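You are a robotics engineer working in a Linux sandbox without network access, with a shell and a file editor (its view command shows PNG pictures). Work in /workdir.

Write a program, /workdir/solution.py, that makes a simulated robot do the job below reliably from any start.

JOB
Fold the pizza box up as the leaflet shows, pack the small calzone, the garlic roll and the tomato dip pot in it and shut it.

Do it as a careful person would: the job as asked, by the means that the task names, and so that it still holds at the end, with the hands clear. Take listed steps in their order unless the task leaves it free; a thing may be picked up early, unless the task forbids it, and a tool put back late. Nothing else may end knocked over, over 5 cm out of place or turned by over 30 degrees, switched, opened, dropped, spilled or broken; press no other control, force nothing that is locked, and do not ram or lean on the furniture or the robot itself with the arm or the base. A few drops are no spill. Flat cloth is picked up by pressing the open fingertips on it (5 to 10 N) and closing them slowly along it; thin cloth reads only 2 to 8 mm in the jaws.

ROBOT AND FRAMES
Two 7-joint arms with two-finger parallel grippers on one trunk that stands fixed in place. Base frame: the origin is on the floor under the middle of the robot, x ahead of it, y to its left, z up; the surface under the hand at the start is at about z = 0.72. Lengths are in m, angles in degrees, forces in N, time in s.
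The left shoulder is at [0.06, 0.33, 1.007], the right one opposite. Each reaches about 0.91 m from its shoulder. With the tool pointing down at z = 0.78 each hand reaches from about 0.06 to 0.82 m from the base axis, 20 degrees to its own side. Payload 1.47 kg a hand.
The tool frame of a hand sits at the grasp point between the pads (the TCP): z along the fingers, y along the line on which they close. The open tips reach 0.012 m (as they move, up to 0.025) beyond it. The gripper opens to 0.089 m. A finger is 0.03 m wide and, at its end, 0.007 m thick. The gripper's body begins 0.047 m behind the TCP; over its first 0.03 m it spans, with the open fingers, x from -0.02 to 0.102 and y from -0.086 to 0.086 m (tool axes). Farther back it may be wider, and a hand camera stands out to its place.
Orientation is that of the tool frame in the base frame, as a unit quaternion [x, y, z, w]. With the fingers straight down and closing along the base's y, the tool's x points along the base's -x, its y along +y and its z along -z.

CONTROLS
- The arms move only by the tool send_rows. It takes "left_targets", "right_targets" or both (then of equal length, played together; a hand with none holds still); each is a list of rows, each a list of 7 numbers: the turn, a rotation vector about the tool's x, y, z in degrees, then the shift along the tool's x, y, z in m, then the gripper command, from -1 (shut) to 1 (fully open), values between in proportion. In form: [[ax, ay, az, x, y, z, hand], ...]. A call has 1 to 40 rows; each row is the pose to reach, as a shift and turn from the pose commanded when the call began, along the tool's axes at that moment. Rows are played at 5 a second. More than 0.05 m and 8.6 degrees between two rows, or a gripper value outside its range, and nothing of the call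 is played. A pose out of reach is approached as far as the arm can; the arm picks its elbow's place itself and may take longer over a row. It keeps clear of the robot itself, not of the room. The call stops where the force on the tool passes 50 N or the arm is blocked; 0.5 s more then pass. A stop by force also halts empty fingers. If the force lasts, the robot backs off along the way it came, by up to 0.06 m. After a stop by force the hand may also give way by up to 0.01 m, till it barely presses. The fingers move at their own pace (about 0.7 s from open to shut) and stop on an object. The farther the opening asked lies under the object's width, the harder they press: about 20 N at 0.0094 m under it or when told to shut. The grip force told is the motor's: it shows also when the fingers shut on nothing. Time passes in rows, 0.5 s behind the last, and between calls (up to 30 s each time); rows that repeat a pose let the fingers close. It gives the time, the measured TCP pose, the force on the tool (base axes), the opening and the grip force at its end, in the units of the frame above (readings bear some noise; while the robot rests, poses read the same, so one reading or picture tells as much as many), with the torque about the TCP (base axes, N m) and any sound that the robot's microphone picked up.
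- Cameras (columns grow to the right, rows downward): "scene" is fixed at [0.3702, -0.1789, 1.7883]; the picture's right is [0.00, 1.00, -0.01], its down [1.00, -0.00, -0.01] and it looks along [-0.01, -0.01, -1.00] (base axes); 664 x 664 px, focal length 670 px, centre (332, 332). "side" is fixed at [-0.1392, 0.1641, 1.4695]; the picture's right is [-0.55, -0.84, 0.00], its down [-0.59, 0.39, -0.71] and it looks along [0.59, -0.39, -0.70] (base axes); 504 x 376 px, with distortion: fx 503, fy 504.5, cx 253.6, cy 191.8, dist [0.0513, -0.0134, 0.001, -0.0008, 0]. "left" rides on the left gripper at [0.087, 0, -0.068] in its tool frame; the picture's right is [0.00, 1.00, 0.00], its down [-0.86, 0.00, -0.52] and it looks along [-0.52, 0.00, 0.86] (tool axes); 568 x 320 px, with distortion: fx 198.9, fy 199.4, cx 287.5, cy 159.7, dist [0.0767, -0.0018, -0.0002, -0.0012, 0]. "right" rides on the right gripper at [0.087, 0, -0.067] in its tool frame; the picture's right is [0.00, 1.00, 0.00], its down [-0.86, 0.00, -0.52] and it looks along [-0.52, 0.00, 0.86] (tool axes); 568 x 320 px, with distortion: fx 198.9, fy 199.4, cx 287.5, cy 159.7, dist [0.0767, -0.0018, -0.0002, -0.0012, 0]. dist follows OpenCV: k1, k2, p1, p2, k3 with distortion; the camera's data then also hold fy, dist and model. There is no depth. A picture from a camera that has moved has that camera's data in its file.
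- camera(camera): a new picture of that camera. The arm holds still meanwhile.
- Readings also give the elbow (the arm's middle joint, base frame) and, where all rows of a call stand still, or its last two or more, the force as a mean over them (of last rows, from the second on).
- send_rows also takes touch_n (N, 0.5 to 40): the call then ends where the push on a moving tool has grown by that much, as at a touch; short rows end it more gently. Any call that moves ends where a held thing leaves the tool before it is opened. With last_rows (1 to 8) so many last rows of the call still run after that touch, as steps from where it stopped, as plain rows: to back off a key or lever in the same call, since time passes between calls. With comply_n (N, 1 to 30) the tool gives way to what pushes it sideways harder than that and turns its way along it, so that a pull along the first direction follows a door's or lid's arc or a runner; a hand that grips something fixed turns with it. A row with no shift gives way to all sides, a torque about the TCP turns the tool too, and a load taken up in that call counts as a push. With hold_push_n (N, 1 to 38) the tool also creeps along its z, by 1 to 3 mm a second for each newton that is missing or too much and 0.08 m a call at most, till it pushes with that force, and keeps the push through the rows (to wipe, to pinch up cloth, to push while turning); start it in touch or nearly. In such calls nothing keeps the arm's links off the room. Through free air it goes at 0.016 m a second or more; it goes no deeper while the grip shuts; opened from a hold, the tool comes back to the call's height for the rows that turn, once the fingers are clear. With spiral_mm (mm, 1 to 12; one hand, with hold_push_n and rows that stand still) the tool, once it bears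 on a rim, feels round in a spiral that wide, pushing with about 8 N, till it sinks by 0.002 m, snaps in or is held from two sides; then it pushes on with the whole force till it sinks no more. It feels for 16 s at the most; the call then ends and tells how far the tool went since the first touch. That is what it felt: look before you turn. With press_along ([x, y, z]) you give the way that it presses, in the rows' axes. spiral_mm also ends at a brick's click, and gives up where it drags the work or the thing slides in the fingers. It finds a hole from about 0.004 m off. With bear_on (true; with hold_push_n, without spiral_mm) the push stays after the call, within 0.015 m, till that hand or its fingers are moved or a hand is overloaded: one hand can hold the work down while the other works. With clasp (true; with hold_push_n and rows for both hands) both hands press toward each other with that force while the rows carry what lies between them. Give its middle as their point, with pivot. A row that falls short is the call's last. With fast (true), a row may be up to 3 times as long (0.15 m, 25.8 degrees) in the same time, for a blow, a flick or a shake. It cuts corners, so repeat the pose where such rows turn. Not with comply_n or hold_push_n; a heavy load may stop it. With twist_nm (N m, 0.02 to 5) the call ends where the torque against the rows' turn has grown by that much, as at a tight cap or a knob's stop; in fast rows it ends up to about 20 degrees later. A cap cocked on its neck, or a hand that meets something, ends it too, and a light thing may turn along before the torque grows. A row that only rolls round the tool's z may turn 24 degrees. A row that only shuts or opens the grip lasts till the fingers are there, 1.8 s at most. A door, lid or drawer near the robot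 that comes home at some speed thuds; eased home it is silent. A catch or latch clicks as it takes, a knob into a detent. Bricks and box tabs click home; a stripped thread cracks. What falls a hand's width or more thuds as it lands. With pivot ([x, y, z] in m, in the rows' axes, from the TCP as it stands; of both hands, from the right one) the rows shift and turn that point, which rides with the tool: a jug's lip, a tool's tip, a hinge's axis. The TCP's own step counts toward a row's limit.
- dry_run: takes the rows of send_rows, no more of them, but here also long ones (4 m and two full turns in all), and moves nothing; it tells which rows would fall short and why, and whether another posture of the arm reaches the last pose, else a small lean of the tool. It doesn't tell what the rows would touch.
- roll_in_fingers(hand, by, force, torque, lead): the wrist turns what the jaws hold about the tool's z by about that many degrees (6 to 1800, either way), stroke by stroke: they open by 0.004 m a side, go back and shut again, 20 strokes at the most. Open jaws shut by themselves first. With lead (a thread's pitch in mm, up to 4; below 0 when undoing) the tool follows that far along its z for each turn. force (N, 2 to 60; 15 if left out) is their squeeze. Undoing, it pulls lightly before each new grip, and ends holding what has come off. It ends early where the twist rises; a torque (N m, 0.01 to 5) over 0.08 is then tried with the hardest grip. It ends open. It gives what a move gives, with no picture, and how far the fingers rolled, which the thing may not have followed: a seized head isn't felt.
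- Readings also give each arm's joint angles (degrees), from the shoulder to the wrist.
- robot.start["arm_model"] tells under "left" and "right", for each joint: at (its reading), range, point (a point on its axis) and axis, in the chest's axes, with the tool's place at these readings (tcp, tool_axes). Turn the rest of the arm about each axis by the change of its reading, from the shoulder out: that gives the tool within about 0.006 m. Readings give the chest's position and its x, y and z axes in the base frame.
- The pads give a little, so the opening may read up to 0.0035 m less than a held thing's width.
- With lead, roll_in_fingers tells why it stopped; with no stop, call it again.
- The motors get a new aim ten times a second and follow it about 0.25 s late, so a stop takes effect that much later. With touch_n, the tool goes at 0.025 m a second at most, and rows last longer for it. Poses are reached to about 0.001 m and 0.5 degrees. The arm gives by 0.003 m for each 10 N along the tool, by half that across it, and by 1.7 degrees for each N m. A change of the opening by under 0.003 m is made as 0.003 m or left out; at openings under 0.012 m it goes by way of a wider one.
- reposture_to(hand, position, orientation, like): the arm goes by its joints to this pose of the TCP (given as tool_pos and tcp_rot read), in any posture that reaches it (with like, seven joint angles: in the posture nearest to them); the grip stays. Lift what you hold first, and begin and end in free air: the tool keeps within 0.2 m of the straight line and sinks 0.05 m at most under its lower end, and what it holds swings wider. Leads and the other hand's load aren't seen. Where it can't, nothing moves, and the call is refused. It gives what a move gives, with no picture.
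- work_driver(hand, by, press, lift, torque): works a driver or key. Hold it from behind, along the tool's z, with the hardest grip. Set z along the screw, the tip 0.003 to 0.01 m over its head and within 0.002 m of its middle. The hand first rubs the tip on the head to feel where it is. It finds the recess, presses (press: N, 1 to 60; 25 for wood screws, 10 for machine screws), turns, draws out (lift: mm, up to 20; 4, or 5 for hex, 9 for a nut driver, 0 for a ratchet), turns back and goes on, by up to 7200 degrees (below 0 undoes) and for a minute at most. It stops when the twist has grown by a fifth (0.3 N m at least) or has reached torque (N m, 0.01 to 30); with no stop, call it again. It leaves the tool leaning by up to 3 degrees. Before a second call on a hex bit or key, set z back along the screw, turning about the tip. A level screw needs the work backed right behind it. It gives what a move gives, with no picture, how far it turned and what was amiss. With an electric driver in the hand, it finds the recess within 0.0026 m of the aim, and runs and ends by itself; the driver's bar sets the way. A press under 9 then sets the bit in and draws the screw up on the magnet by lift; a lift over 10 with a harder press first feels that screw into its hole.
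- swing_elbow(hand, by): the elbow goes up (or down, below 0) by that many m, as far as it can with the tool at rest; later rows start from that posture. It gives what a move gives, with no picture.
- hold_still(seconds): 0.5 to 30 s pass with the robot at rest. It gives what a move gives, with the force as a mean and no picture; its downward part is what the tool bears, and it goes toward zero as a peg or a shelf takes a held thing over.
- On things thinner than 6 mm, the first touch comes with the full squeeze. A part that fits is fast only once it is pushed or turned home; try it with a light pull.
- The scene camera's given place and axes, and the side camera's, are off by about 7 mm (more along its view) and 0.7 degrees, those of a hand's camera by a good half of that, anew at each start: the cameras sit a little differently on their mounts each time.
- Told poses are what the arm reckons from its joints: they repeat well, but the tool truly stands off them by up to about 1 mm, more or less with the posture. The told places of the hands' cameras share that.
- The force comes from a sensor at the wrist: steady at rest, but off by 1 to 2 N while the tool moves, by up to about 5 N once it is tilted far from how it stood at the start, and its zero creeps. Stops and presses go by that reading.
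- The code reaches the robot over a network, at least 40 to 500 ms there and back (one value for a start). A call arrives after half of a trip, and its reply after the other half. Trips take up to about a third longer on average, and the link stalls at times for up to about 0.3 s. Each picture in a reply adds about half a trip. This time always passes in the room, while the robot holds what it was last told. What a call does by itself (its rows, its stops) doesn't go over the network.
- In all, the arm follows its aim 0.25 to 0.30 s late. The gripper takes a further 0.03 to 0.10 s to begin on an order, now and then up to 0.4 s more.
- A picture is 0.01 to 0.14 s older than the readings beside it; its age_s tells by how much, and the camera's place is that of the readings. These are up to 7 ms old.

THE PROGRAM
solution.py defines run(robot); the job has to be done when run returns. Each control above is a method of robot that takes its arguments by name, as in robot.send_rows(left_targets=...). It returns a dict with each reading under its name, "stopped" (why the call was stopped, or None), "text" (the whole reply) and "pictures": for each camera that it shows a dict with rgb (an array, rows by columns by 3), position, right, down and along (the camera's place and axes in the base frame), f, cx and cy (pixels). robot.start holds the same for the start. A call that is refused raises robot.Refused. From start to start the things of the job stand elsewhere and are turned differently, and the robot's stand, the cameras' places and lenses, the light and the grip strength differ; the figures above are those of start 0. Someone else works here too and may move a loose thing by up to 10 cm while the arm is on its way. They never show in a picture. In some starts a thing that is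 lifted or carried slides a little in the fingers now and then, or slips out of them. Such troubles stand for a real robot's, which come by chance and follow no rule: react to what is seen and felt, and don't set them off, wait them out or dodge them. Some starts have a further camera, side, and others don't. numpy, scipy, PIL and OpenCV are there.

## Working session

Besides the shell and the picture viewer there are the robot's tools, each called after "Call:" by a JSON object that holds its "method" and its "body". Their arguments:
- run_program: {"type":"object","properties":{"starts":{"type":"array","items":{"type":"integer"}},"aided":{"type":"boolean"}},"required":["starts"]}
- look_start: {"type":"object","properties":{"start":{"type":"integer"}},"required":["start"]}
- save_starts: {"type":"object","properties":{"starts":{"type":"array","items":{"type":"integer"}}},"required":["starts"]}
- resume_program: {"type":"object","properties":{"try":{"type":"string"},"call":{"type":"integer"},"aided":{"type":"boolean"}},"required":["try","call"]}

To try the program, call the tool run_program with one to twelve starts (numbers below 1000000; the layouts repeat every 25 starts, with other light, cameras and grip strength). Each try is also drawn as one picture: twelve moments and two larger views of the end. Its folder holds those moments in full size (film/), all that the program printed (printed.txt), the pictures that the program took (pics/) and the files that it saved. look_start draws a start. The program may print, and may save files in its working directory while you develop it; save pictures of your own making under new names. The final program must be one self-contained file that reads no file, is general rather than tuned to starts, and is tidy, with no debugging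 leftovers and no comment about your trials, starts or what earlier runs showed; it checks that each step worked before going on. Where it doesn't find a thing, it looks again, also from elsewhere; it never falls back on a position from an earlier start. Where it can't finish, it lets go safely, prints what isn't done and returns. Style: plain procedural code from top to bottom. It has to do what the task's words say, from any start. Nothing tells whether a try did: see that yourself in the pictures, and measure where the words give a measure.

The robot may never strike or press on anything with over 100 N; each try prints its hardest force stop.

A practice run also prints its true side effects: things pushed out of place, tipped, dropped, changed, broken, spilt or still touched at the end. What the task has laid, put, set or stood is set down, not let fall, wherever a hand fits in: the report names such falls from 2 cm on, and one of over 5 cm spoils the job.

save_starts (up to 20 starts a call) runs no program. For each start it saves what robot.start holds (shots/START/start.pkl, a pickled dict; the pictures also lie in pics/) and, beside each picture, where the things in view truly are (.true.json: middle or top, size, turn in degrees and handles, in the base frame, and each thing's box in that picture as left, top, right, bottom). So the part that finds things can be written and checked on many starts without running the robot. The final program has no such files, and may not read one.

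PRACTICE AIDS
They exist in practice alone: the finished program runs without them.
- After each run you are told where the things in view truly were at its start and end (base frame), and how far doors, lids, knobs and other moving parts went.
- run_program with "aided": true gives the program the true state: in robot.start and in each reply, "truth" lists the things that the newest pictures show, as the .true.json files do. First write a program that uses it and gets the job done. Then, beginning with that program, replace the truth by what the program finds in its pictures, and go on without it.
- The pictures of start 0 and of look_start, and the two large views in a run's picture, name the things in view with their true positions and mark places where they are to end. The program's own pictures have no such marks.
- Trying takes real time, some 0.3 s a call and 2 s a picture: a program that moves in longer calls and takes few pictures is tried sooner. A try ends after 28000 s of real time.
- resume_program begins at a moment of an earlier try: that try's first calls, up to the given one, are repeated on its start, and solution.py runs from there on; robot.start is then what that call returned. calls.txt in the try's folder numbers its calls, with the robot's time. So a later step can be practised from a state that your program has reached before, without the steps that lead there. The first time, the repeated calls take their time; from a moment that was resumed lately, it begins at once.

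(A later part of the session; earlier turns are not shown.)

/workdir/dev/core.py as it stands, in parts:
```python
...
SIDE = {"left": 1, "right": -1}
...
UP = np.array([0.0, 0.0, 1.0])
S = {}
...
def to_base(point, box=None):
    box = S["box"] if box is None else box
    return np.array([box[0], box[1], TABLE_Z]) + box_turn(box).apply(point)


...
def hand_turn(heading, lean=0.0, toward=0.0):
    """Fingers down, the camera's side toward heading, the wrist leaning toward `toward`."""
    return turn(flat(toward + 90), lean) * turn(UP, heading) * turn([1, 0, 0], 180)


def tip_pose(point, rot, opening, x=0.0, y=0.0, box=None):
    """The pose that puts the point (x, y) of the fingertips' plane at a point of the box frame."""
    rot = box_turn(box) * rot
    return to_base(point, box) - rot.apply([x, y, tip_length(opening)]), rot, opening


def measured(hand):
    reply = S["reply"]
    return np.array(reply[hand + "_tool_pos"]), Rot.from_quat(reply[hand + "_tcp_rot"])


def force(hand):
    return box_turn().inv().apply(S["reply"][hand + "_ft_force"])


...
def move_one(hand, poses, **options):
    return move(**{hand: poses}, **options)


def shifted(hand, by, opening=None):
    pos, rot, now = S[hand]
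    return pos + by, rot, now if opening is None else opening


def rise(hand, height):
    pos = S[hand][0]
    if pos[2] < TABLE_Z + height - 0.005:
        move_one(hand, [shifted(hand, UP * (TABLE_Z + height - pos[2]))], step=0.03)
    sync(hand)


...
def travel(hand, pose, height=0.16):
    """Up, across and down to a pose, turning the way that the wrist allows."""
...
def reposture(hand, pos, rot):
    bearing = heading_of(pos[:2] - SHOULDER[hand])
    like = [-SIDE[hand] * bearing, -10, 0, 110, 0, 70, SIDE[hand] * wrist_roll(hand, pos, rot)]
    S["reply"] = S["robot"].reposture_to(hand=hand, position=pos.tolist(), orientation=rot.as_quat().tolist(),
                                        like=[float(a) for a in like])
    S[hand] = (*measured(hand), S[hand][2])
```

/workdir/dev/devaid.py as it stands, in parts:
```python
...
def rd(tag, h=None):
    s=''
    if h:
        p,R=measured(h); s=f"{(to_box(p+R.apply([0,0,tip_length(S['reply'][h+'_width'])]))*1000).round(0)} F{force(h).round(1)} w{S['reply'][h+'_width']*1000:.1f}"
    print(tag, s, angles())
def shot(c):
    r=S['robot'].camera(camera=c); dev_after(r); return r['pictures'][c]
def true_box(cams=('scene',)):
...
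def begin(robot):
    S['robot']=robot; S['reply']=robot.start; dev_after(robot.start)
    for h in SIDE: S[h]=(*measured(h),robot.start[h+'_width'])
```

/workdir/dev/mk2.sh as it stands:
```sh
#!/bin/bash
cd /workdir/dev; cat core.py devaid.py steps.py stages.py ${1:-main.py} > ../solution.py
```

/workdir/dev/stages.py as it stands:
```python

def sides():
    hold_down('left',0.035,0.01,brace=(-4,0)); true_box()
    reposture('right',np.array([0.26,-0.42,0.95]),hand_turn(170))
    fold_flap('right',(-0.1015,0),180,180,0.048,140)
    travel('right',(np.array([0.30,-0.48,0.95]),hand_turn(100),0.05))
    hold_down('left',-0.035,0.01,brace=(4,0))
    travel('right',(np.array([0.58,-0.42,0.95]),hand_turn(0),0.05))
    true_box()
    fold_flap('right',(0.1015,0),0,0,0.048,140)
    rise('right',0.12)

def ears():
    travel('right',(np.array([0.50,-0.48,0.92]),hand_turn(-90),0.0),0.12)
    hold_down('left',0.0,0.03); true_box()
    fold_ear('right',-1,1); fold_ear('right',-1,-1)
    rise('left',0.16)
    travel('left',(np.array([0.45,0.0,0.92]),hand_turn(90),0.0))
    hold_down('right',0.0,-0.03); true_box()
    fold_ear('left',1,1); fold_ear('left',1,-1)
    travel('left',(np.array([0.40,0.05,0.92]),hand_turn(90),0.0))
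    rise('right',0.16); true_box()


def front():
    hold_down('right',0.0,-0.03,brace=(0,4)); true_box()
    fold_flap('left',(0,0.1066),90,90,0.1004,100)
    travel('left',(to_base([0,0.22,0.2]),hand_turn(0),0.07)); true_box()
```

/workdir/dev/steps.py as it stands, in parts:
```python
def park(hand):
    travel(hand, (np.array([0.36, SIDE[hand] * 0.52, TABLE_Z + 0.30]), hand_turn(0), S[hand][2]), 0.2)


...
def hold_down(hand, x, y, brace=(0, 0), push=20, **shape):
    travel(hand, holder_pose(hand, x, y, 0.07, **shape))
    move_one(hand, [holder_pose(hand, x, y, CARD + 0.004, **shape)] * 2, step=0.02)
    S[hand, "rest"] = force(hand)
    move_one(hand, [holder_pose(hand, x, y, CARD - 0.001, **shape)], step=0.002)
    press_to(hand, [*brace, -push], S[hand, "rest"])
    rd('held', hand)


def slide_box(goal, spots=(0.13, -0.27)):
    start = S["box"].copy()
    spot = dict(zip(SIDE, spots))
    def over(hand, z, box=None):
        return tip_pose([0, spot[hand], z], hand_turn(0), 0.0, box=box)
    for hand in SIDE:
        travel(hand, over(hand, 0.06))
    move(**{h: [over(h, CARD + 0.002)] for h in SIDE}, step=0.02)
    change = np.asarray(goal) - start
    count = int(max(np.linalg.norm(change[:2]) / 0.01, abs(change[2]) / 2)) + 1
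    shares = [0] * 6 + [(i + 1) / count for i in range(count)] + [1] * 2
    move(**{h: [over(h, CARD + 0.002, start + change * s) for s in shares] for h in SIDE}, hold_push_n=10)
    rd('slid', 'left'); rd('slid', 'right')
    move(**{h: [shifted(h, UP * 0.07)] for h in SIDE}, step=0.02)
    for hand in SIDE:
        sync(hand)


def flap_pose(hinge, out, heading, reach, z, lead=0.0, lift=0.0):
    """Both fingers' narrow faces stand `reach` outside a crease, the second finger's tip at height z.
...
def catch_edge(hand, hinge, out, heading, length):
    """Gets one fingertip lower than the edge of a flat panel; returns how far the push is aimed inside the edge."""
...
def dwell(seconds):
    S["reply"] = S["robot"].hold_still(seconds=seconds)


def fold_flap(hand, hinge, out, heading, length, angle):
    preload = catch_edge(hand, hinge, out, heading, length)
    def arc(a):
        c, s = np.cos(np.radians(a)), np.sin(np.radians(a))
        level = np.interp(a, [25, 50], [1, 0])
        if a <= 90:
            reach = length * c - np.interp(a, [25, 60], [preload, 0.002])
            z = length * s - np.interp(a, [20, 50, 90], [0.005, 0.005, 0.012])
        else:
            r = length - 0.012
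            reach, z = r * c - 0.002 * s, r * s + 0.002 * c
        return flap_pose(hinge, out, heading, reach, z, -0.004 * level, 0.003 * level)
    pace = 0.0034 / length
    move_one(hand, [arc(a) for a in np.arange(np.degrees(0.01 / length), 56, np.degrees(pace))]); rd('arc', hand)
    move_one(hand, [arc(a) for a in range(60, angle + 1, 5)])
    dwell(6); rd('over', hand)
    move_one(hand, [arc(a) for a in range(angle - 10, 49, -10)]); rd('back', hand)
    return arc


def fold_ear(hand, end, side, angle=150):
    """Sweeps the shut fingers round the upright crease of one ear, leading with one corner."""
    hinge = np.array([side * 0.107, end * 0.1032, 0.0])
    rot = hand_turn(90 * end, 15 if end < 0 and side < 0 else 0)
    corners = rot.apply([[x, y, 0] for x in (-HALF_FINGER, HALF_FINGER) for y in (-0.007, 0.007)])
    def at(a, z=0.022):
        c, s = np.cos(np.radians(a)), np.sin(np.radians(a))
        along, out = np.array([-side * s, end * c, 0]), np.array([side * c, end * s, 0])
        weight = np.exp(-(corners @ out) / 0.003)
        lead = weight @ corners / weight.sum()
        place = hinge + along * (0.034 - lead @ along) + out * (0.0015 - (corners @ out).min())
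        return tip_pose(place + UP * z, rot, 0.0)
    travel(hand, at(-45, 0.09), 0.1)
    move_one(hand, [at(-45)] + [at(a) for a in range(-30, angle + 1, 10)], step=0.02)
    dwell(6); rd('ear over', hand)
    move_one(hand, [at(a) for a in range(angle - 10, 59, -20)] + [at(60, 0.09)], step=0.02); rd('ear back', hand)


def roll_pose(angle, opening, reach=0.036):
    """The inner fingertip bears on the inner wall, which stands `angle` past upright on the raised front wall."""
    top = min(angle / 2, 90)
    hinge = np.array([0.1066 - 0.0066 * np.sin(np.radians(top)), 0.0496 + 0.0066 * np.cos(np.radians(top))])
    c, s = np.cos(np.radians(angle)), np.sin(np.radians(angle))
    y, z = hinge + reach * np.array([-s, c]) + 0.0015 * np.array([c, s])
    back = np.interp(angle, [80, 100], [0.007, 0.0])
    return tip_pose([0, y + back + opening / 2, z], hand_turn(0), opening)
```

```bash
cd /workdir; ls runs/023_start0/pics/*.png | tail -8; cat > dev/show.py <<'EOF'
import sys,cv2,numpy as np,glob
run=sys.argv[1]; fs=sorted(glob.glob(f'/workdir/runs/{run}_*/pics/*.png'))
sel=[f for f in fs if any(k in f.split('/')[-1] for k in sys.argv[2].split(','))]
n=int(sys.argv[3]) if len(sys.argv)>3 else 6
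sel=sel[-n:]; cols=int(sys.argv[4]) if len(sys.argv)>4 else 2
ims=[]
for f in sel:
    im=cv2.imread(f); h,w=im.shape[:2]; s=min(640/w,400/h) ; im=cv2.resize(im,None,fx=s,fy=s,interpolation=cv2.INTER_CUBIC)
    c=np.zeros((400,640,3),np.uint8); c[:im.shape[0],:im.shape[1]]=im[:400,:640]; cv2.putText(c,f.split('/')[-1],(5,20),0,.6,(0,255,255),2); ims.append(c)
while len(ims)%cols: ims.append(ims[0]*0)
cv2.imwrite('/workdir/dev/b.png',np.vstack([np.hstack(ims[i:i+cols]) for i in range(0,len(ims),cols)]))
EOF
python3 dev/show.py 023 left,right 4
```

```text
runs/023_start0/pics/167_scene.png
runs/023_start0/pics/178_left.png
runs/023_start0/pics/179_scene.png
runs/023_start0/pics/180_right.png
runs/023_start0/pics/191_left.png
runs/023_start0/pics/192_scene.png
runs/023_start0/pics/193_right.png
runs/023_start0/pics/197_scene.png
```

View /workdir/dev/b.png

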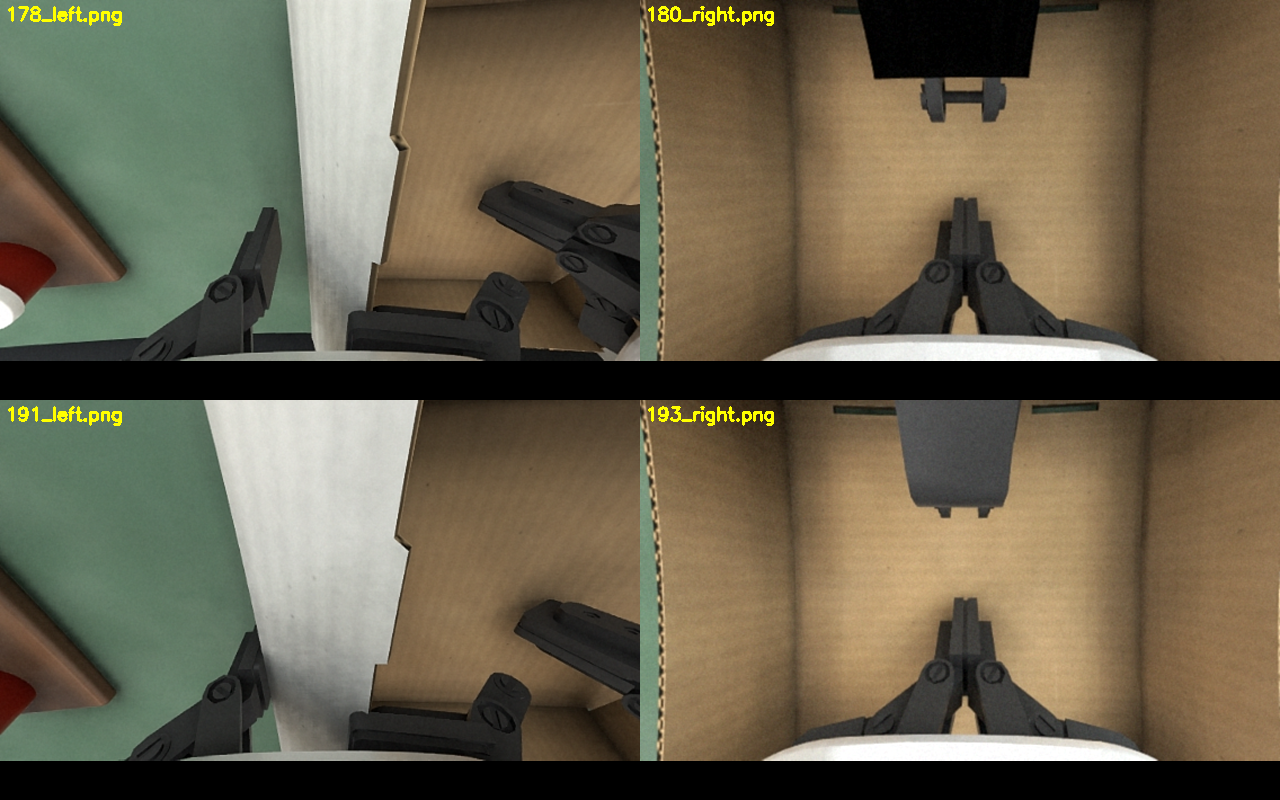

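```bash
cd /workdir/dev
python3 - <<'EOF'
s=open('steps.py').read()
s=s[:s.index('def roll_pose')]+'''def roll_pose(angle):
    """The shut fingertips bear on the inner wall, which stands `angle` past upright on the raised front wall."""
    top = np.radians(min(angle * 0.6, 90))
    hinge = np.array([0.1066 - 0.0066 * np.sin(top), 0.0496 + 0.0066 * np.cos(top)])
    c, s = np.cos(np.radians(angle)), np.sin(np.radians(angle))
    lean = np.interp(angle, [120, 170], [0, 15])
    reach, corner = (0.036, 0.007) if angle <= 90 else (np.interp(angle, [90, 140], [0.024, 0.032]), -0.007)
    y, z = hinge + reach * np.array([-s, c]) + 0.0015 * np.array([c, s])
    return tip_pose([0, y, z], hand_turn(0, lean, -90), 0.0, y=corner)
'''
open('steps.py','w').write(s)
EOF
cat > main.py <<'EOF'

def run(robot):
    begin(robot); true_box()
    move_one('left',[shifted('left',0*UP,0.0)]*3+[tip_pose([0,0.2,0.075],hand_turn(0),0)],step=0.02)
    move_one('left',[tip_pose([0,0.14,0.085],hand_turn(0),0),roll_pose(10)],step=0.008); rd(10,'left')
    for a in range(30,191,15):
        move_one('left',[roll_pose(a-7),roll_pose(a)],step=0.004); rd(a,'left')
        if a in (90,135): shot('left'); shot('right')
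    dwell(3); rd('hold','right')
    shot('left'); shot('scene');shot('right')
    move_one('left',[roll_pose(a) for a in (170,150,130)]+[shifted('left',to_base([0,-.03,0.07])-to_base([0,0,0]))],step=0.01); rd('open','left')
    rise('left',0.16); true_box()
EOF
./mk2.sh
```

```text
(no output)
```

Call:
{"method": "resume_program", "body": {"try": "022_start0", "call": 132, "aided": true}}

```text
start 0: the program crashed; ended at 295 s after 12 calls; force stops 1, the hardest at 50 N; side effects: pizza box is still touched; pizza box inner is still touched; picture: runs/024_start0/film.png
truly, at the start (base frame, m): pizza box middle [0.404, -0.229, 0.721], turned 166.0 degrees; small calzone middle [0.524, 0.097, 0.748], turned -84.0 degrees; pizza box inside top [0.404, -0.231, 0.723], turned 166.0 degrees; garlic roll middle [0.405, 0.086, 0.748], turned 96.0 degrees; tomato dip pot middle [0.323, 0.078, 0.748], turned -84.0 degrees; pizza box left side middle [0.526, -0.26, 0.721], turned to 0.0 degrees (shut 90.0, open 0.0); serving board middle [0.44, 0.089, 0.726], turned -84.0 degrees; box leaflet middle [0.797, -0.219, 0.853], turned -76.0 degrees; pizza box left back ear middle [0.494, -0.387, 0.721], turned to 0.0 degrees (shut 90.0, open 0.0); pizza box left front ear middle [0.559, -0.132, 0.721], turned to -0.0 degrees (shut 90.0, open 0.0); pizza box inner wall middle [0.45, -0.05, 0.721], turned to 0.0 degrees (shut 90.0, open 0.0); pizza box back wall middle [0.372, -0.356, 0.721], turned to 0.0 degrees (shut 90.0, open 0.0); pizza box wall top middle [0.444, -0.076, 0.721], turned to -0.0 degrees (shut 90.0, open 0.0); pizza box front wall middle [0.437, -0.103, 0.721], turned to -0.0 degrees (shut 90.0, open 0.0); pizza box right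 front ear middle [0.316, -0.07, 0.721], turned to -0.0 degrees (shut 90.0, open 0.0); pizza box left lid wing middle [0.453, -0.51, 0.721], turned to 0.0 degrees (shut 90.0, open 0.0)
truly, at the end (base frame, m): pizza box middle [0.39, -0.238, 0.721], turned -178.0 degrees; small calzone middle [0.524, 0.097, 0.748], turned -84.0 degrees; pizza box inside top [0.39, -0.24, 0.723], turned -178.0 degrees; garlic roll middle [0.405, 0.086, 0.748], turned 96.0 degrees; tomato dip pot middle [0.323, 0.078, 0.748], turned -84.0 degrees; pizza box inner wall middle [0.387, -0.164, 0.778], turned to 21.6 degrees (shut 90.0, open 0.0); pizza box wall top middle [0.386, -0.138, 0.771], turned to 51.6 degrees (shut 90.0, open 0.0); pizza box front wall middle [0.385, -0.133, 0.746], turned to 94.3 degrees (shut 90.0, open 0.0); pizza box left front ear middle [0.467, -0.145, 0.75], turned to 116.0 degrees (shut 90.0, open 0.0); pizza box right front ear middle [0.305, -0.151, 0.75], turned to 115.8 degrees (shut 90.0, open 0.0); pizza box back wall middle [0.395, -0.369, 0.722], turned to 0.1 degrees (shut 90.0, open 0.0); pizza box right back ear middle [0.314, -0.344, 0.75], turned to 91.4 degrees (shut 90.0, open 0.0); pizza box right side middle [0.283, -0.243, 0.745], turned to 78.4 degrees (shut 90.0, open 0.0); pizza box left back ear middle [0.474, -0.339, 0.75], turned to 87.1 degrees (shut 90.0, open 0.0); pizza box left side middle [0.496, -0.234, 0.745], turned to 78.3 degrees (shut 90.0, open 0.0); pizza box lid middle [0.4, -0.494, 0.722], turned to -0.1 degrees (shut 90.0, open 0.0)
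truly, parts that move: pizza box left side turns from 90 (shut) to 0 (open) degrees: 0 at the start, 0 to 78.3 on the way, 78.3 at the end; pizza box left back ear turns from 90 (shut) to 0 (open) degrees: 0 at the start, 0 to 87.1 on the way, 87.1 at the end; pizza box left front ear turns from 90 (shut) to 0 (open) degrees: -0 at the start, -0 to 118.7 on the way, 116 at the end; pizza box inner wall turns from 90 (shut) to 0 (open) degrees: 0 at the start, 0 to 21.6 on the way, 21.6 at the end; pizza box back wall turns from 90 (shut) to 0 (open) degrees: 0 at the start, 0 to 0.1 on the way, 0.1 at the end; pizza box wall top turns from 90 (shut) to 0 (open) degrees: -0 at the start, -0 to 53.1 on the way, 51.6 at the end; pizza box front wall turns from 90 (shut) to 0 (open) degrees: -0 at the start, -0 to 95.5 on the way, 94.3 at the end; pizza box right front ear turns from 90 (shut) to 0 (open) degrees: -0 at the start, -0 to 120 on the way, 115.8 at the end
box [ 0.388 -0.235  2.339] frontwall=53 innerwall=1 Lbackear=87 Lfrontear=88 Lside=75 Rbackear=92 Rfrontear=88 Rside=76 walltop=3
10 [  1. 108.  94.] F[1.5 1.3 3.2] w0.0 frontwall=88 innerwall=6 Lfrontear=89 Rfrontear=89 walltop=8
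30 [ 1. 94. 91.] F[0.8 1.4 5.3] w0.0 frontwall=94 innerwall=8 Lfrontear=103 Rfrontear=105 walltop=11
45 [ 1. 85. 86.] F[0.3 1.2 6.3] w0.0 frontwall=95 innerwall=13 Lfrontear=110 Rfrontear=112 walltop=18
60 [ 0. 78. 77.] F[0.6 1.5 5.1] w0.0 Lfrontear=111 Rfrontear=116 walltop=32
75 [ 1. 73. 70.] F[-0.3  0.3  6. ] w0.0 walltop=44
90 [ 1. 70. 63.] F[-1.6  4.1 11.8] w0.0 innerwall=14 Lfrontear=117 Lside=77 Rfrontear=118 walltop=53
105 [ 1. 69. 60.] F[-6.1 16.2 23.8] w0.0 innerwall=20 Lfrontear=119 Lside=78 Rfrontear=120 Rside=78 walltop=52
   ! stopped in row 4 (right hand): the force on the tool passed its limit at 50 N (the readings are from after the stop); the commanded pose is now the measured one
Traceback (most recent call last):
  File "solution.py", line 381, in run
    move_one('left',[roll_pose(a-7),roll_pose(a)],step=0.004); rd(a,'left')
    ~~~~~~~~^^^^^^^^^^^^^^^^^^^^^^^^^^^^^^^^^^^^^^^^^^^^^^^^^
  File "solution.py", line 127, in move_one
    return move(**{hand: poses}, **options)
  File "solution.py", line 122, in move
    raise Trouble("a move was cut short: " + why)
<run_path>.Trouble: a move was cut short: stopped in row 4 (right hand): the force on the tool passed its limit at 50 N (the readings are from after the stop); the commanded pose is now the measured one
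```

```bash
cd /workdir/dev; grep -n camera ../runs/022_start0/calls.txt | tail -6
python3 - <<'EOF'
s=open('steps.py').read()
s=s.replace("    return tip_pose([0, y, z], hand_turn(0, lean, -90), 0.0, y=corner)","    return tip_pose([0, y + np.interp(angle, [30, 60, 120, 170], [0, 0.007, 0.007, 0]), z], hand_turn(0, lean, -90), 0.0, y=corner)")
s+='''

def right_wall(hand, side):
    def at(x, z=0.03):
        return tip_pose([side * x, 0.06, z], hand_turn(90), 0.0)
    travel(hand, at(0.135, 0.09), 0.1)
    move_one(hand, [at(0.135), at(0.118)], step=0.02)
    move_one(hand, [at(0.109)] * 3, step=0.003); rd('righted', hand)
    move_one(hand, [at(0.135), at(0.135, 0.09)], step=0.01); rd('let go', hand)
'''
open('steps.py','w').write(s)
EOF
cat > main.py <<'EOF'

def run(robot):
    begin(robot); true_box()
    hold_down('right',0.0,-0.07,brace=(0,4)); true_box()
    right_wall('left',-1); right_wall('left',1)
    fold_flap('left',(0,0.1066),90,90,0.1004,95)
    travel('left',(to_base([0,0.22,0.2]),hand_turn(0),0.0)); true_box()
    move_one('left',[tip_pose([0,0.2,0.075],hand_turn(0),0)],step=0.02)
    move_one('left',[tip_pose([0,0.14,0.085],hand_turn(0),0),roll_pose(10)],step=0.008); rd(10,'left')
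    for a in range(30,191,15):
        move_one('left',[roll_pose(a-7),roll_pose(a)],step=0.004); rd(a,'left')
        if a in (90,135): shot('left'); shot('right')
        if np.linalg.norm(force('left'))>28: break
    dwell(3); rd('hold','right')
    shot('left'); shot('scene');shot('right')
    move_one('left',[roll_pose(b) for b in range(a-10,min(a-20,120),-20)]+[shifted('left',to_base([0,-.02,0.07])-to_base([0,0,0]))],step=0.01); rd('open','left')
    rise('left',0.16); true_box()
EOF
./mk2.sh
```

```text
51:51 98.7 s camera
76:76 144.0 s camera
95:95 198.8 s camera
107:107 235.6 s camera
116:116 244.7 s camera
133:133 278.7 s camera
```

```bash
cd /workdir/dev; sed -n 104,118p ../runs/022_start0/calls.txt
```

```text
104 231.9 s send_rows
105 233.9 s send_rows
106 235.5 s send_rows
107 235.6 s camera
108 236.8 s send_rows
109 238.4 s send_rows
110 239.6 s send_rows
111 240.6 s send_rows
112 241.6 s send_rows
113 242.6 s send_rows
114 243.7 s send_rows
115 244.7 s send_rows
116 244.7 s camera
117 246.5 s send_rows
118 248.0 s send_rows
```

Call:
{"method": "resume_program", "body": {"try": "022_start0", "call": 106, "aided": true}}

```text
start 0: the program ran to its end; ended at 320 s after 57 calls; force stops 0; side effects: pizza box is still touched; picture: runs/025_start0/film.png
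truly, at the start (base frame, m): pizza box middle [0.404, -0.229, 0.721], turned 166.0 degrees; small calzone middle [0.524, 0.097, 0.748], turned -84.0 degrees; pizza box inside top [0.404, -0.231, 0.723], turned 166.0 degrees; garlic roll middle [0.405, 0.086, 0.748], turned 96.0 degrees; tomato dip pot middle [0.323, 0.078, 0.748], turned -84.0 degrees; pizza box left side middle [0.526, -0.26, 0.721], turned to 0.0 degrees (shut 90.0, open 0.0); serving board middle [0.44, 0.089, 0.726], turned -84.0 degrees; box leaflet middle [0.797, -0.219, 0.853], turned -76.0 degrees; pizza box left back ear middle [0.494, -0.387, 0.721], turned to 0.0 degrees (shut 90.0, open 0.0); pizza box left front ear middle [0.559, -0.132, 0.721], turned to -0.0 degrees (shut 90.0, open 0.0); pizza box inner wall middle [0.45, -0.05, 0.721], turned to 0.0 degrees (shut 90.0, open 0.0); pizza box back wall middle [0.372, -0.356, 0.721], turned to 0.0 degrees (shut 90.0, open 0.0); pizza box wall top middle [0.444, -0.076, 0.721], turned to -0.0 degrees (shut 90.0, open 0.0); pizza box front wall middle [0.437, -0.103, 0.721], turned to -0.0 degrees (shut 90.0, open 0.0); pizza box right front ear middle [0.316, -0.07, 0.721], turned to -0.0 degrees (shut 90.0, open 0.0); pizza box left lid wing middle [0.453, -0.51, 0.721], turned to 0.0 degrees (shut 90.0, open 0.0)
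truly, at the end (base frame, m): pizza box middle [0.388, -0.235, 0.721], turned -177.0 degrees; small calzone middle [0.524, 0.097, 0.748], turned -84.0 degrees; pizza box inside top [0.388, -0.236, 0.723], turned -177.0 degrees; garlic roll middle [0.405, 0.086, 0.748], turned 96.0 degrees; tomato dip pot middle [0.323, 0.078, 0.748], turned -84.0 degrees; pizza box back wall middle [0.394, -0.365, 0.721], turned to 0.1 degrees (shut 90.0, open 0.0); pizza box right back ear middle [0.315, -0.341, 0.749], turned to 91.5 degrees (shut 90.0, open 0.0); pizza box left back ear middle [0.472, -0.335, 0.75], turned to 87.1 degrees (shut 90.0, open 0.0); pizza box inner wall middle [0.381, -0.111, 0.787], turned to 38.7 degrees (shut 90.0, open 0.0); pizza box right side middle [0.283, -0.24, 0.745], turned to 82.3 degrees (shut 90.0, open 0.0); pizza box left side middle [0.493, -0.229, 0.745], turned to 80.3 degrees (shut 90.0, open 0.0); pizza box wall top middle [0.381, -0.099, 0.763], turned to 30.4 degrees (shut 90.0, open 0.0); pizza box front wall middle [0.381, -0.114, 0.741], turned to 53.0 degrees (shut 90.0, open 0.0); pizza box left front ear middle [0.459, -0.126, 0.75], turned to 87.7 degrees (shut 90.0, open 0.0); pizza box right front ear middle [0.307, -0.134, 0.749], turned to 87.9 degrees (shut 90.0, open 0.0); pizza box lid middle [0.401, -0.491, 0.722], turned to -0.1 degrees (shut 90.0, open 0.0)
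truly, parts that move: pizza box left side turns from 90 (shut) to 0 (open) degrees: 0 at the start, 0 to 136.9 on the way, 80.3 at the end; pizza box left back ear turns from 90 (shut) to 0 (open) degrees: 0 at the start, -4.9 to 148.6 on the way, 87.1 at the end; pizza box left front ear turns from 90 (shut) to 0 (open) degrees: -0 at the start, -4.9 to 149.5 on the way, 87.7 at the end; pizza box inner wall turns from 90 (shut) to 0 (open) degrees: 0 at the start, 0 to 74.1 on the way, 38.7 at the end; pizza box back wall turns from 90 (shut) to 0 (open) degrees: 0 at the start, 0 to 0.2 on the way, 0.1 at the end; pizza box wall top turns from 90 (shut) to 0 (open) degrees: -0 at the start, -0 to 58.9 on the way, 30.4 at the end; pizza box front wall turns from 90 (shut) to 0 (open) degrees: -0 at the start, -0 to 92.6 on the way, 53 at the end; pizza box right front ear turns from 90 (shut) to 0 (open) degrees: -0 at the start, -12 to 150 on the way, 87.9 at the end
box [ 0.388 -0.235  2.339] Lbackear=87 Lfrontear=88 Lside=75 Rbackear=92 Rfrontear=88 Rside=77
held [ -0. -57.  10.] F[-1.3 -3.7 19.4] w0.0 
box [ 0.388 -0.235  2.339] 
righted [-113.   60.   31.] F[-7.   3.3  2.4] w0.0 Rside=92
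let go [-135.   59.   91.] F[-0.1  0.4  0.1] w0.0 Rside=82
righted [114.  62.  31.] F[6.  1.2 0.8] w0.0 Lside=92
let go [135.  60.  90.] F[-0.2  0.3  0.1] w0.0 Lside=80
card -0.0007 [  1. 195.   3.] F[-0.5  1.2  3.5] w50.0 
down [  1. 232.   0.] F[-0.4  1.1  2.1] w49.7 
edge -0.0005 [  1. 225.   0.] F[-0.3  8.7  4.4] w50.0 
swap [ -2. 225.   2.] F[-0.3  9.5  4.8] w50.5 frontwall=2
arc [ -0. 180.  76.] F[0.4 4.6 2.4] w50.0 frontwall=43 innerwall=12 walltop=13
over [ -1. 113.  88.] F[0.5 2.8 0.3] w50.0 frontwall=91 innerwall=6 Lfrontear=92 Rfrontear=93 walltop=8
back [ -1. 177.  76.] F[-0.3  0.7  0.3] w49.7 frontwall=56 innerwall=2 Lfrontear=88 Rfrontear=88 walltop=2
box [ 0.388 -0.235  3.029] frontwall=51
10 [  1. 108.  94.] F[2.  1.8 2.4] w0.0 frontwall=89 innerwall=5 Lfrontear=90 Rfrontear=90 walltop=6
30 [ 1. 94. 90.] F[1.3 2.5 4.5] w0.0 frontwall=92 innerwall=11 Lfrontear=102 Rfrontear=105 walltop=12
45 [ 1. 88. 87.] F[0.3 2.  6. ] w0.0 innerwall=13 Lfrontear=104 Rfrontear=108 walltop=18
60 [ 1. 82. 80.] F[ 0.9 -0.8  7.5] w0.0 Lfrontear=102 Rfrontear=106 walltop=31
75 [ 1. 79. 69.] F[-0.1  0.3  5.6] w0.0 innerwall=12 walltop=47
90 [ 1. 76. 62.] F[-0.5  0.4  8.4] w0.0 innerwall=14 Lfrontear=105 Lside=82 walltop=58
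105 [ 1. 74. 56.] F[-2.8  8.3 14.7] w0.0 innerwall=38 Rfrontear=104 walltop=49
120 [ 1. 73. 53.] F[-3.8 11.2 24.1] w0.0 innerwall=44 Lfrontear=104 Lside=83 walltop=48
135 [ 3. 70. 49.] F[-3.   9.2 30.8] w0.0 innerwall=61 Lfrontear=102 Rfrontear=102 Rside=83 walltop=40
hold [ -1. -57.  10.] F[-1.3 -2.6 19.3] w0.0 innerwall=62
open [-0. 54. 99.] F[0.3 0.5 0.3] w0.0 frontwall=53 innerwall=39 Lfrontear=88 Lside=80 Rfrontear=88 Rside=82 walltop=30
box [ 0.388 -0.235  3.029]
```

```bash
cd /workdir/dev
cat > main.py <<'EOF'

def run(robot):
    begin(robot); true_box()
    hinge,out,heading,length=(0.1015,0),0,0,0.048
    arc=fold_flap('right',hinge,out,heading,length,120)
    def deep(a,r=0.043):
        c, s = np.cos(np.radians(a)), np.sin(np.radians(a))
        return flap_pose(hinge, out, heading, r * c - 0.002 * s, r * s + 0.002 * c)
    for top in (150,160,170,180):
        move_one('right',[arc(a) for a in range(60,101,10)]+[deep(a) for a in range(110,top+1,5)]); rd(f'at {top}','right')
        dwell(6); rd('over','right')
        f=np.linalg.norm(force('right'))
        move_one('right',[deep(a) for a in range(top-10,109,-10)]+[arc(a) for a in range(100,49,-10)]); rd('back','right')
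        if f>30: break
    rise('right',0.12); true_box()
EOF
./mk2.sh
```

```text
(no output)
```

Call:
{"method": "resume_program", "body": {"try": "022_start0", "call": 50, "aided": true}}

```text
start 0: the program ran to its end; ended at 185 s after 30 calls; force stops 0; side effects: pizza box is still touched; picture: runs/026_start0/film.png
truly, at the start (base frame, m): pizza box middle [0.404, -0.229, 0.721], turned 166.0 degrees; small calzone middle [0.524, 0.097, 0.748], turned -84.0 degrees; pizza box inside top [0.404, -0.231, 0.723], turned 166.0 degrees; garlic roll middle [0.405, 0.086, 0.748], turned 96.0 degrees; tomato dip pot middle [0.323, 0.078, 0.748], turned -84.0 degrees; pizza box left side middle [0.526, -0.26, 0.721], turned to 0.0 degrees (shut 90.0, open 0.0); serving board middle [0.44, 0.089, 0.726], turned -84.0 degrees; box leaflet middle [0.797, -0.219, 0.853], turned -76.0 degrees; pizza box left back ear middle [0.494, -0.387, 0.721], turned to 0.0 degrees (shut 90.0, open 0.0); pizza box left front ear middle [0.559, -0.132, 0.721], turned to -0.0 degrees (shut 90.0, open 0.0); pizza box inner wall middle [0.45, -0.05, 0.721], turned to 0.0 degrees (shut 90.0, open 0.0); pizza box back wall middle [0.372, -0.356, 0.721], turned to 0.0 degrees (shut 90.0, open 0.0); pizza box wall top middle [0.444, -0.076, 0.721], turned to -0.0 degrees (shut 90.0, open 0.0); pizza box front wall middle [0.437, -0.103, 0.721], turned to -0.0 degrees (shut 90.0, open 0.0); pizza box right front ear middle [0.316, -0.07, 0.721], turned to -0.0 degrees (shut 90.0, open 0.0); pizza box left lid wing middle [0.453, -0.51, 0.721], turned to 0.0 degrees (shut 90.0, open 0.0)
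truly, at the end (base frame, m): pizza box middle [0.373, -0.248, 0.721], turned -179.0 degrees; small calzone middle [0.524, 0.097, 0.748], turned -84.0 degrees; pizza box inside top [0.373, -0.25, 0.723], turned -179.0 degrees; garlic roll middle [0.405, 0.086, 0.748], turned 96.0 degrees; tomato dip pot middle [0.323, 0.078, 0.748], turned -84.0 degrees; pizza box right side middle [0.268, -0.25, 0.745], turned to 81.7 degrees (shut 90.0, open 0.0); pizza box left side middle [0.471, -0.246, 0.746], turned to 96.6 degrees (shut 90.0, open 0.0); pizza box front wall middle [0.37, -0.117, 0.722], turned to 0.0 degrees (shut 90.0, open 0.0); pizza box back wall middle [0.375, -0.379, 0.721], turned to -0.0 degrees (shut 90.0, open 0.0); pizza box right front ear middle [0.265, -0.118, 0.745], turned to -0.6 degrees (shut 90.0, open 0.0); pizza box wall top middle [0.369, -0.09, 0.722], turned to 0.2 degrees (shut 90.0, open 0.0); pizza box left front ear middle [0.489, -0.122, 0.748], turned to -45.1 degrees (shut 90.0, open 0.0); pizza box left back ear middle [0.493, -0.368, 0.748], turned to -45.2 degrees (shut 90.0, open 0.0); pizza box right back ear middle [0.27, -0.38, 0.745], turned to -0.6 degrees (shut 90.0, open 0.0); pizza box inner wall middle [0.369, -0.063, 0.722], turned to -0.0 degrees (shut 90.0, open 0.0); box leaflet middle [0.797, -0.219, 0.853], turned -76.0 degrees
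truly, parts that move: pizza box left side turns from 90 (shut) to 0 (open) degrees: 0 at the start, 0 to 161.4 on the way, 96.6 at the end; pizza box left back ear turns from 90 (shut) to 0 (open) degrees: 0 at the start, -78.9 to 0.1 on the way, -45.2 at the end; pizza box left front ear turns from 90 (shut) to 0 (open) degrees: -0 at the start, -78.9 to 0.1 on the way, -45.1 at the end; pizza box inner wall turns from 90 (shut) to 0 (open) degrees: 0 at the start, 0 to 0 on the way, -0 at the end; pizza box back wall turns from 90 (shut) to 0 (open) degrees: 0 at the start, 0 to 0.1 on the way, -0 at the end; pizza box wall top turns from 90 (shut) to 0 (open) degrees: -0 at the start, -0 to 0.3 on the way, 0.2 at the end; pizza box front wall turns from 90 (shut) to 0 (open) degrees: -0 at the start, -0 to -0 on the way, 0 at the end; pizza box right front ear turns from 90 (shut) to 0 (open) degrees: -0 at the start, -12 to 0.1 on the way, -0.6 at the end
box [ 0.387 -0.245  0.827] Rside=82
card -0.0006 [139.  -1.   3.] F[0.1 0.1 3.1] w50.5 
down [173.   0.   0.] F[-0.1  0.6  1.6] w50.5 
edge -0.0008 [166.  -0.   1.] F[8.3 0.3 0.1] w50.0 
swap [165.   1.   3.] F[ 8.   0.2 -1.4] w50.0 Lside=7
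arc [145.   0.  33.] F[ 6.1  0.4 -0.3] w50.0 Lside=51
over [98.  1. 32.] F[2.5 0.9 4.6] w50.8 Lside=118
back [144.   1.  31.] F[-0.5  0.1  0.4] w50.5 Lside=69
at 150 [83.  1. 27.] F[ 4.  -0.4 14. ] w52.4 Lbackear=-14 Lfrontear=-14 Lside=142
over [82.  1. 24.] F[ 2.7 -0.3 10.7] w51.6 
back [144.   1.  32.] F[-0.4  0.   0.7] w50.5 Lbackear=-12 Lfrontear=-12 Lside=86
at 160 [80.  1. 22.] F[ 1.5 -0.4 21.7] w54.0 Lbackear=-34 Lfrontear=-34 Lside=149
over [77.  1. 17.] F[ 0.9  0.2 11.3] w51.6 
back [144.   1.  31.] F[0.  0.1 0.3] w50.5 Lbackear=-39 Lfrontear=-39 Lside=94
at 170 [76.  1. 15.] F[-1.2 -1.4 24.9] w54.3 Lbackear=-78 Lfrontear=-78 Lside=161
over [77.  1. 15.] F[-1.2 -1.2 24.8] w54.3 
   ! stopped in row 5 (right hand): the held thing left the tool; the commanded pose is now the measured one
back [144.   0.  32.] F[-0.3  0.3  0.2] w50.5 Lbackear=-45 Lfrontear=-45 Lside=96
at 180 [76.  1. 12.] F[-4.1 -1.9 33.8] w57.5 Lbackear=-79 Lfrontear=-79 Lside=161
over [77.  1. 11.] F[-2.9 -2.  32.8] w57.5 
   ! stopped in row 6 (right hand): the held thing left the tool; the commanded pose is now the measured one
back [144.   0.  32.] F[-0.2 -0.1  0.5] w50.5 Lbackear=-45 Lfrontear=-45 Lside=97
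box [ 0.373 -0.248  1.234]
```

```bash
cd /workdir/dev
python3 - <<'EOF'
s=open('steps.py').read()
a=s.index('def fold_flap'); b=s.index('def fold_ear')
s=s[:a]+'''def fold_flap(hand, hinge, out, heading, length, angle):
    preload = catch_edge(hand, hinge, out, heading, length)
    def arc(a):
        c, s = np.cos(np.radians(a)), np.sin(np.radians(a))
        level = np.interp(a, [25, 50], [1, 0])
        if a <= 90:
            reach = length * c - np.interp(a, [25, 60], [preload, 0.002])
            z = length * s - np.interp(a, [20, 50, 90], [0.005, 0.005, 0.011])
        else:
            r = length - np.interp(a, [90, 140], [0.011, 0.008])
            reach, z = r * c - 0.002 * s, r * s + 0.002 * c
        return flap_pose(hinge, out, heading, reach, z, -0.004 * level, 0.003 * level)
    pace = 0.0034 / length
    move_one(hand, [arc(a) for a in np.arange(np.degrees(0.01 / length), 56, np.degrees(pace))]); rd('arc', hand)
    move_one(hand, [arc(a) for a in np.linspace(60, angle, int((angle - 60) / 5) + 1)])
    dwell(4); rd('over', hand)
    if angle > 120:
        for _ in range(3):
            high = measured(hand)[0][2] - arc(angle)[0][2] - 0.0035
            if high < 0.001 or np.linalg.norm(force(hand)) > 25:
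                break
            move_one(hand, [shifted(hand, -UP * min(high, 0.003))])
            dwell(4); rd('more', hand)
        dwell(2)
    move_one(hand, [arc(a) for a in range(angle - 10, 49, -10)]); rd('back', hand)
    return arc


'''+s[b:]
s=s.replace('''    travel(hand, at(-45, 0.09), 0.1)
    move_one(hand, [at(-45)] + [at(a) for a in range(-30, angle + 1, 10)], step=0.02)''','''    travel(hand, at(-70, 0.09), 0.1)
    move_one(hand, [at(-70)] + [at(a) for a in range(-60, angle + 1, 10)], step=0.02)''')
s=s.replace("hinge = np.array([side * 0.107,","hinge = np.array([side * 0.103,")
s=s.replace('''    S[hand, "rest"] = force(hand)
''','''    S[hand, "rest"], S[hand, "above"] = force(hand), S[hand]
''')
s=s.replace('''def slide_box''','''def let_go(hand):
    move_one(hand, [S[hand, "above"]], step=0.004)
    rise(hand, 0.12)


def slide_box''')
open('steps.py','w').write(s)
EOF
cat > stages.py <<'EOF'

def sides():
    hold_down('left',0.035,0.01,brace=(-4,0)); true_box()
    reposture('right',np.array([0.26,-0.42,0.95]),hand_turn(170))
    fold_flap('right',(-0.1015,0),180,180,0.048,158)
    travel('right',(np.array([0.30,-0.48,0.95]),hand_turn(100),0.05))
    let_go('left'); true_box()
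    hold_down('left',-0.035,0.01,brace=(4,0))
    travel('right',(np.array([0.58,-0.42,0.95]),hand_turn(0),0.05))
    true_box()
    fold_flap('right',(0.1015,0),0,0,0.048,158)
    rise('right',0.12)

def ears():
    travel('right',(np.array([0.50,-0.48,0.92]),hand_turn(-90),0.0),0.12)
    let_go('left'); true_box()
    hold_down('left',0.0,0.05); true_box()
    fold_ear('right',-1,1); fold_ear('right',-1,-1)
    let_go('left')
    travel('left',(np.array([0.45,0.0,0.92]),hand_turn(90),0.0)); true_box()
    hold_down('right',0.0,-0.07,brace=(0,3)); true_box()
    fold_ear('left',1,1); fold_ear('left',1,-1)
    travel('left',(np.array([0.40,0.05,0.92]),hand_turn(90),0.0)); true_box()

def front():
    fold_flap('left',(0,0.1066),90,90,0.1004,95)
    travel('left',(to_base([0,0.22,0.2]),hand_turn(0),0.0)); true_box()

def roll():
    move_one('left',[tip_pose([0,0.2,0.075],hand_turn(0),0)],step=0.02)
    move_one('left',[tip_pose([0,0.14,0.085],hand_turn(0),0),roll_pose(10)],step=0.008); rd(10,'left')
    for a in range(30,191,15):
        move_one('left',[roll_pose(a-7),roll_pose(a)],step=0.004); rd(a,'left')
        if a in (90,135): shot('left'); shot('right')
        if np.linalg.norm(force('left'))>28: break
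    dwell(3); rd('hold','right')
    shot('left'); shot('scene');shot('right')
    move_one('left',[roll_pose(b) for b in range(a-10,min(a-20,120),-20)]+[shifted('left',to_base([0,-.02,0.07])-to_base([0,0,0]))],step=0.01); rd('open','left')
    rise('left',0.16); true_box()
EOF
cat > main.py <<'EOF'

def run(robot):
    begin(robot); true_box()
    for h in SIDE:
        reposture(h, np.array([0.36, SIDE[h]*0.45, 1.05]), hand_turn(0))
    slide_box([0.385,-0.25,10]); true_box()
    rise('right',0.16); park('right')
    sides(); ears(); front(); roll()
EOF
./mk2.sh
```

```text
(no output)
```

Call:
{"method": "run_program", "body": {"starts": [0], "aided": true}}

```text
start 0: the program ran to its end; ended at 306 s after 159 calls; force stops 0; side effects: pizza box is still touched; picture: runs/027_start0/film.png
truly, at the start (base frame, m): pizza box middle [0.404, -0.229, 0.721], turned 166.0 degrees; small calzone middle [0.524, 0.097, 0.748], turned -84.0 degrees; pizza box inside top [0.404, -0.231, 0.723], turned 166.0 degrees; garlic roll middle [0.405, 0.086, 0.748], turned 96.0 degrees; tomato dip pot middle [0.323, 0.078, 0.748], turned -84.0 degrees; pizza box left side middle [0.526, -0.26, 0.721], turned to 0.0 degrees (shut 90.0, open 0.0); serving board middle [0.44, 0.089, 0.726], turned -84.0 degrees; box leaflet middle [0.797, -0.219, 0.853], turned -76.0 degrees; pizza box left back ear middle [0.494, -0.387, 0.721], turned to 0.0 degrees (shut 90.0, open 0.0); pizza box left front ear middle [0.559, -0.132, 0.721], turned to -0.0 degrees (shut 90.0, open 0.0); pizza box inner wall middle [0.45, -0.05, 0.721], turned to 0.0 degrees (shut 90.0, open 0.0); pizza box back wall middle [0.372, -0.356, 0.721], turned to 0.0 degrees (shut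 90.0, open 0.0); pizza box wall top middle [0.444, -0.076, 0.721], turned to -0.0 degrees (shut 90.0, open 0.0); pizza box front wall middle [0.437, -0.103, 0.721], turned to -0.0 degrees (shut 90.0, open 0.0); pizza box right front ear middle [0.316, -0.07, 0.721], turned to -0.0 degrees (shut 90.0, open 0.0); pizza box left lid wing middle [0.453, -0.51, 0.721], turned to 0.0 degrees (shut 90.0, open 0.0)
truly, at the end (base frame, m): pizza box middle [0.4, -0.242, 0.721], turned -172.0 degrees; small calzone middle [0.524, 0.097, 0.748], turned -84.0 degrees; pizza box inside top [0.4, -0.244, 0.723], turned -172.0 degrees; garlic roll middle [0.405, 0.086, 0.748], turned 96.0 degrees; tomato dip pot middle [0.323, 0.078, 0.748], turned -84.0 degrees; pizza box back wall middle [0.419, -0.372, 0.722], turned to 0.2 degrees (shut 90.0, open 0.0); pizza box left back ear middle [0.489, -0.335, 0.745], turned to 86.0 degrees (shut 90.0, open 0.0); pizza box inner wall middle [0.383, -0.128, 0.781], turned to 33.5 degrees (shut 90.0, open 0.0); pizza box right back ear middle [0.318, -0.386, 0.745], turned to -0.9 degrees (shut 90.0, open 0.0); pizza box right side middle [0.3, -0.257, 0.746], turned to 90.0 degrees (shut 90.0, open 0.0); pizza box left side middle [0.501, -0.227, 0.746], turned to 90.0 degrees (shut 90.0, open 0.0); pizza box wall top middle [0.38, -0.109, 0.763], turned to 55.7 degrees (shut 90.0, open 0.0); pizza box front wall middle [0.382, -0.122, 0.741], turned to 52.4 degrees (shut 90.0, open 0.0); pizza box right front ear middle [0.314, -0.15, 0.746], turned to 88.8 degrees (shut 90.0, open 0.0); pizza box left front ear middle [0.456, -0.128, 0.746], turned to 87.4 degrees (shut 90.0, open 0.0); pizza box lid middle [0.438, -0.496, 0.722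], turned to -0.2 degrees (shut 90.0, open 0.0)
truly, parts that move: pizza box left side turns from 90 (shut) to 0 (open) degrees: 0 at the start, 0 to 156.1 on the way, 90 at the end; pizza box left back ear turns from 90 (shut) to 0 (open) degrees: 0 at the start, -63 to 148.4 on the way, 86 at the end; pizza box left front ear turns from 90 (shut) to 0 (open) degrees: -0 at the start, -63.1 to 149.3 on the way, 87.4 at the end; pizza box inner wall turns from 90 (shut) to 0 (open) degrees: 0 at the start, 0 to 62.1 on the way, 33.5 at the end; pizza box back wall turns from 90 (shut) to 0 (open) degrees: 0 at the start, 0 to 0.2 on the way, 0.2 at the end; pizza box wall top turns from 90 (shut) to 0 (open) degrees: -0 at the start, -0 to 96.8 on the way, 55.7 at the end; pizza box front wall turns from 90 (shut) to 0 (open) degrees: -0 at the start, -0 to 91.2 on the way, 52.4 at the end; pizza box right front ear turns from 90 (shut) to 0 (open) degrees: -0 at the start, -70.3 to 153 on the way, 88.8 at the end

held [ 0. 36. 10.] F[-3.3  1.3 18.3] w0.0 
box [ 0.389 -0.25  -0.276] 
ear over [ 77. -90.  22.] F[-0.7 -0.4  0.3] w0.0 Lbackear=148 Lside=84
ear back [  81. -138.   90.] F[-0.3 -0.3  0.5] w0.0 Lbackear=86
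ear over [-78. -90.  23.] F[-1.8 -1.2  0.7] w0.0 frontwall=1 Rbackear=-1 Rside=120
ear back [ -80. -137.   91.] F[ 0.  -0.2  0.2] w0.0 Rside=93
box [ 0.401 -0.245  8.025] 
held [  0. -57.  10.] F[-2.  -2.5 19.5] w0.0 
box [ 0.401 -0.245  8.152] 
ear over [77. 90. 22.] F[-0.4  1.   0.5] w0.0 Lfrontear=149
ear back [ 81. 138.  90.] F[-0.   0.4  0.1] w0.0 Lfrontear=87
ear over [-78.  89.  21.] F[0.6 0.7 0.5] w0.0 frontwall=-0 Rfrontear=153 Rside=84
ear back [-80. 137.  90.] F[0.1 0.6 0.2] w0.0 Rfrontear=89
box [ 0.401 -0.245  8.15 ] 
card -0.0004 [  1. 195.   3.] F[-0.5  0.9  3.4] w50.0 
down [  1. 231.   1.] F[0.5 0.4 0.9] w50.0 
edge -0.0008 [  2. 224.  -0.] F[0.  8.7 4.4] w50.0 
swap [ -1. 224.   2.] F[0.8 8.3 2.8] w50.0 frontwall=2
arc [  0. 180.  76.] F[-1.   4.4  2.2] w49.7 frontwall=43 innerwall=11 walltop=12
over [  0. 112.  90.] F[-0.3  2.1  1.2] w49.7 frontwall=91 innerwall=7 Lfrontear=91 Rfrontear=91 walltop=8
back [  1. 177.  77.] F[-0.   0.5  0.1] w49.7 frontwall=56 innerwall=2 Lfrontear=87 Rfrontear=89 walltop=2
box [ 0.401 -0.245  8.291] frontwall=50
10 [  1. 108.  94.] F[1.  1.5 3.7] w0.0 frontwall=88 innerwall=6 Lfrontear=89 walltop=7
30 [ 1. 95. 90.] F[0.9 2.5 4.2] w0.0 frontwall=91 innerwall=11 Lfrontear=96 Lside=83 Rfrontear=96 walltop=13
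45 [ 1. 88. 86.] F[0.5 1.5 6.4] w0.0 innerwall=13 Lfrontear=98 Rfrontear=99 walltop=21
60 [ 0. 83. 80.] F[ 0.2 -0.8  7.6] w0.0 Lfrontear=96 Rfrontear=97 walltop=32
75 [ 0. 80. 68.] F[0.4 0.8 5.6] w0.0 innerwall=12 Rside=84 walltop=49
90 [-0. 76. 60.] F[ 0.4 -0.8  6.2] w0.0 Lfrontear=98 Lside=84 Rfrontear=98 walltop=64
105 [ 0. 73. 53.] F[-1.2  5.5 10.6] w0.0 innerwall=29 Rside=84 walltop=62
120 [ 1. 72. 44.] F[ 2.7 -1.1  6.7] w0.0 innerwall=48 Lfrontear=95 Lside=86 Rfrontear=95 Rside=86 walltop=64
135 [ 0. 72. 33.] F[ 0.8 -0.4  5. ] w0.0 Lfrontear=93 Lside=88 Rfrontear=93 Rside=88 walltop=82
150 [-1. 75. 25.] F[ 0.8 -1.9  4.1] w0.0 frontwall=88 Lfrontear=90 Lside=90 Rfrontear=90 Rside=90 walltop=94
165 [-1. 78. 22.] F[ 2.3 -5.3  4.8] w0.0 innerwall=54 walltop=95
180 [-2. 84. 20.] F[ 1.7 -9.2  3.6] w0.0 innerwall=62 walltop=97
hold [ -1. -55.  10.] F[-0.1  1.7 20.4] w0.0 
open [-1. 72. 85.] F[ 1.1  0.5 -0.1] w0.0 frontwall=52 innerwall=34 Lfrontear=87 Rfrontear=89 walltop=56
box [ 0.4   -0.242  8.423]
```

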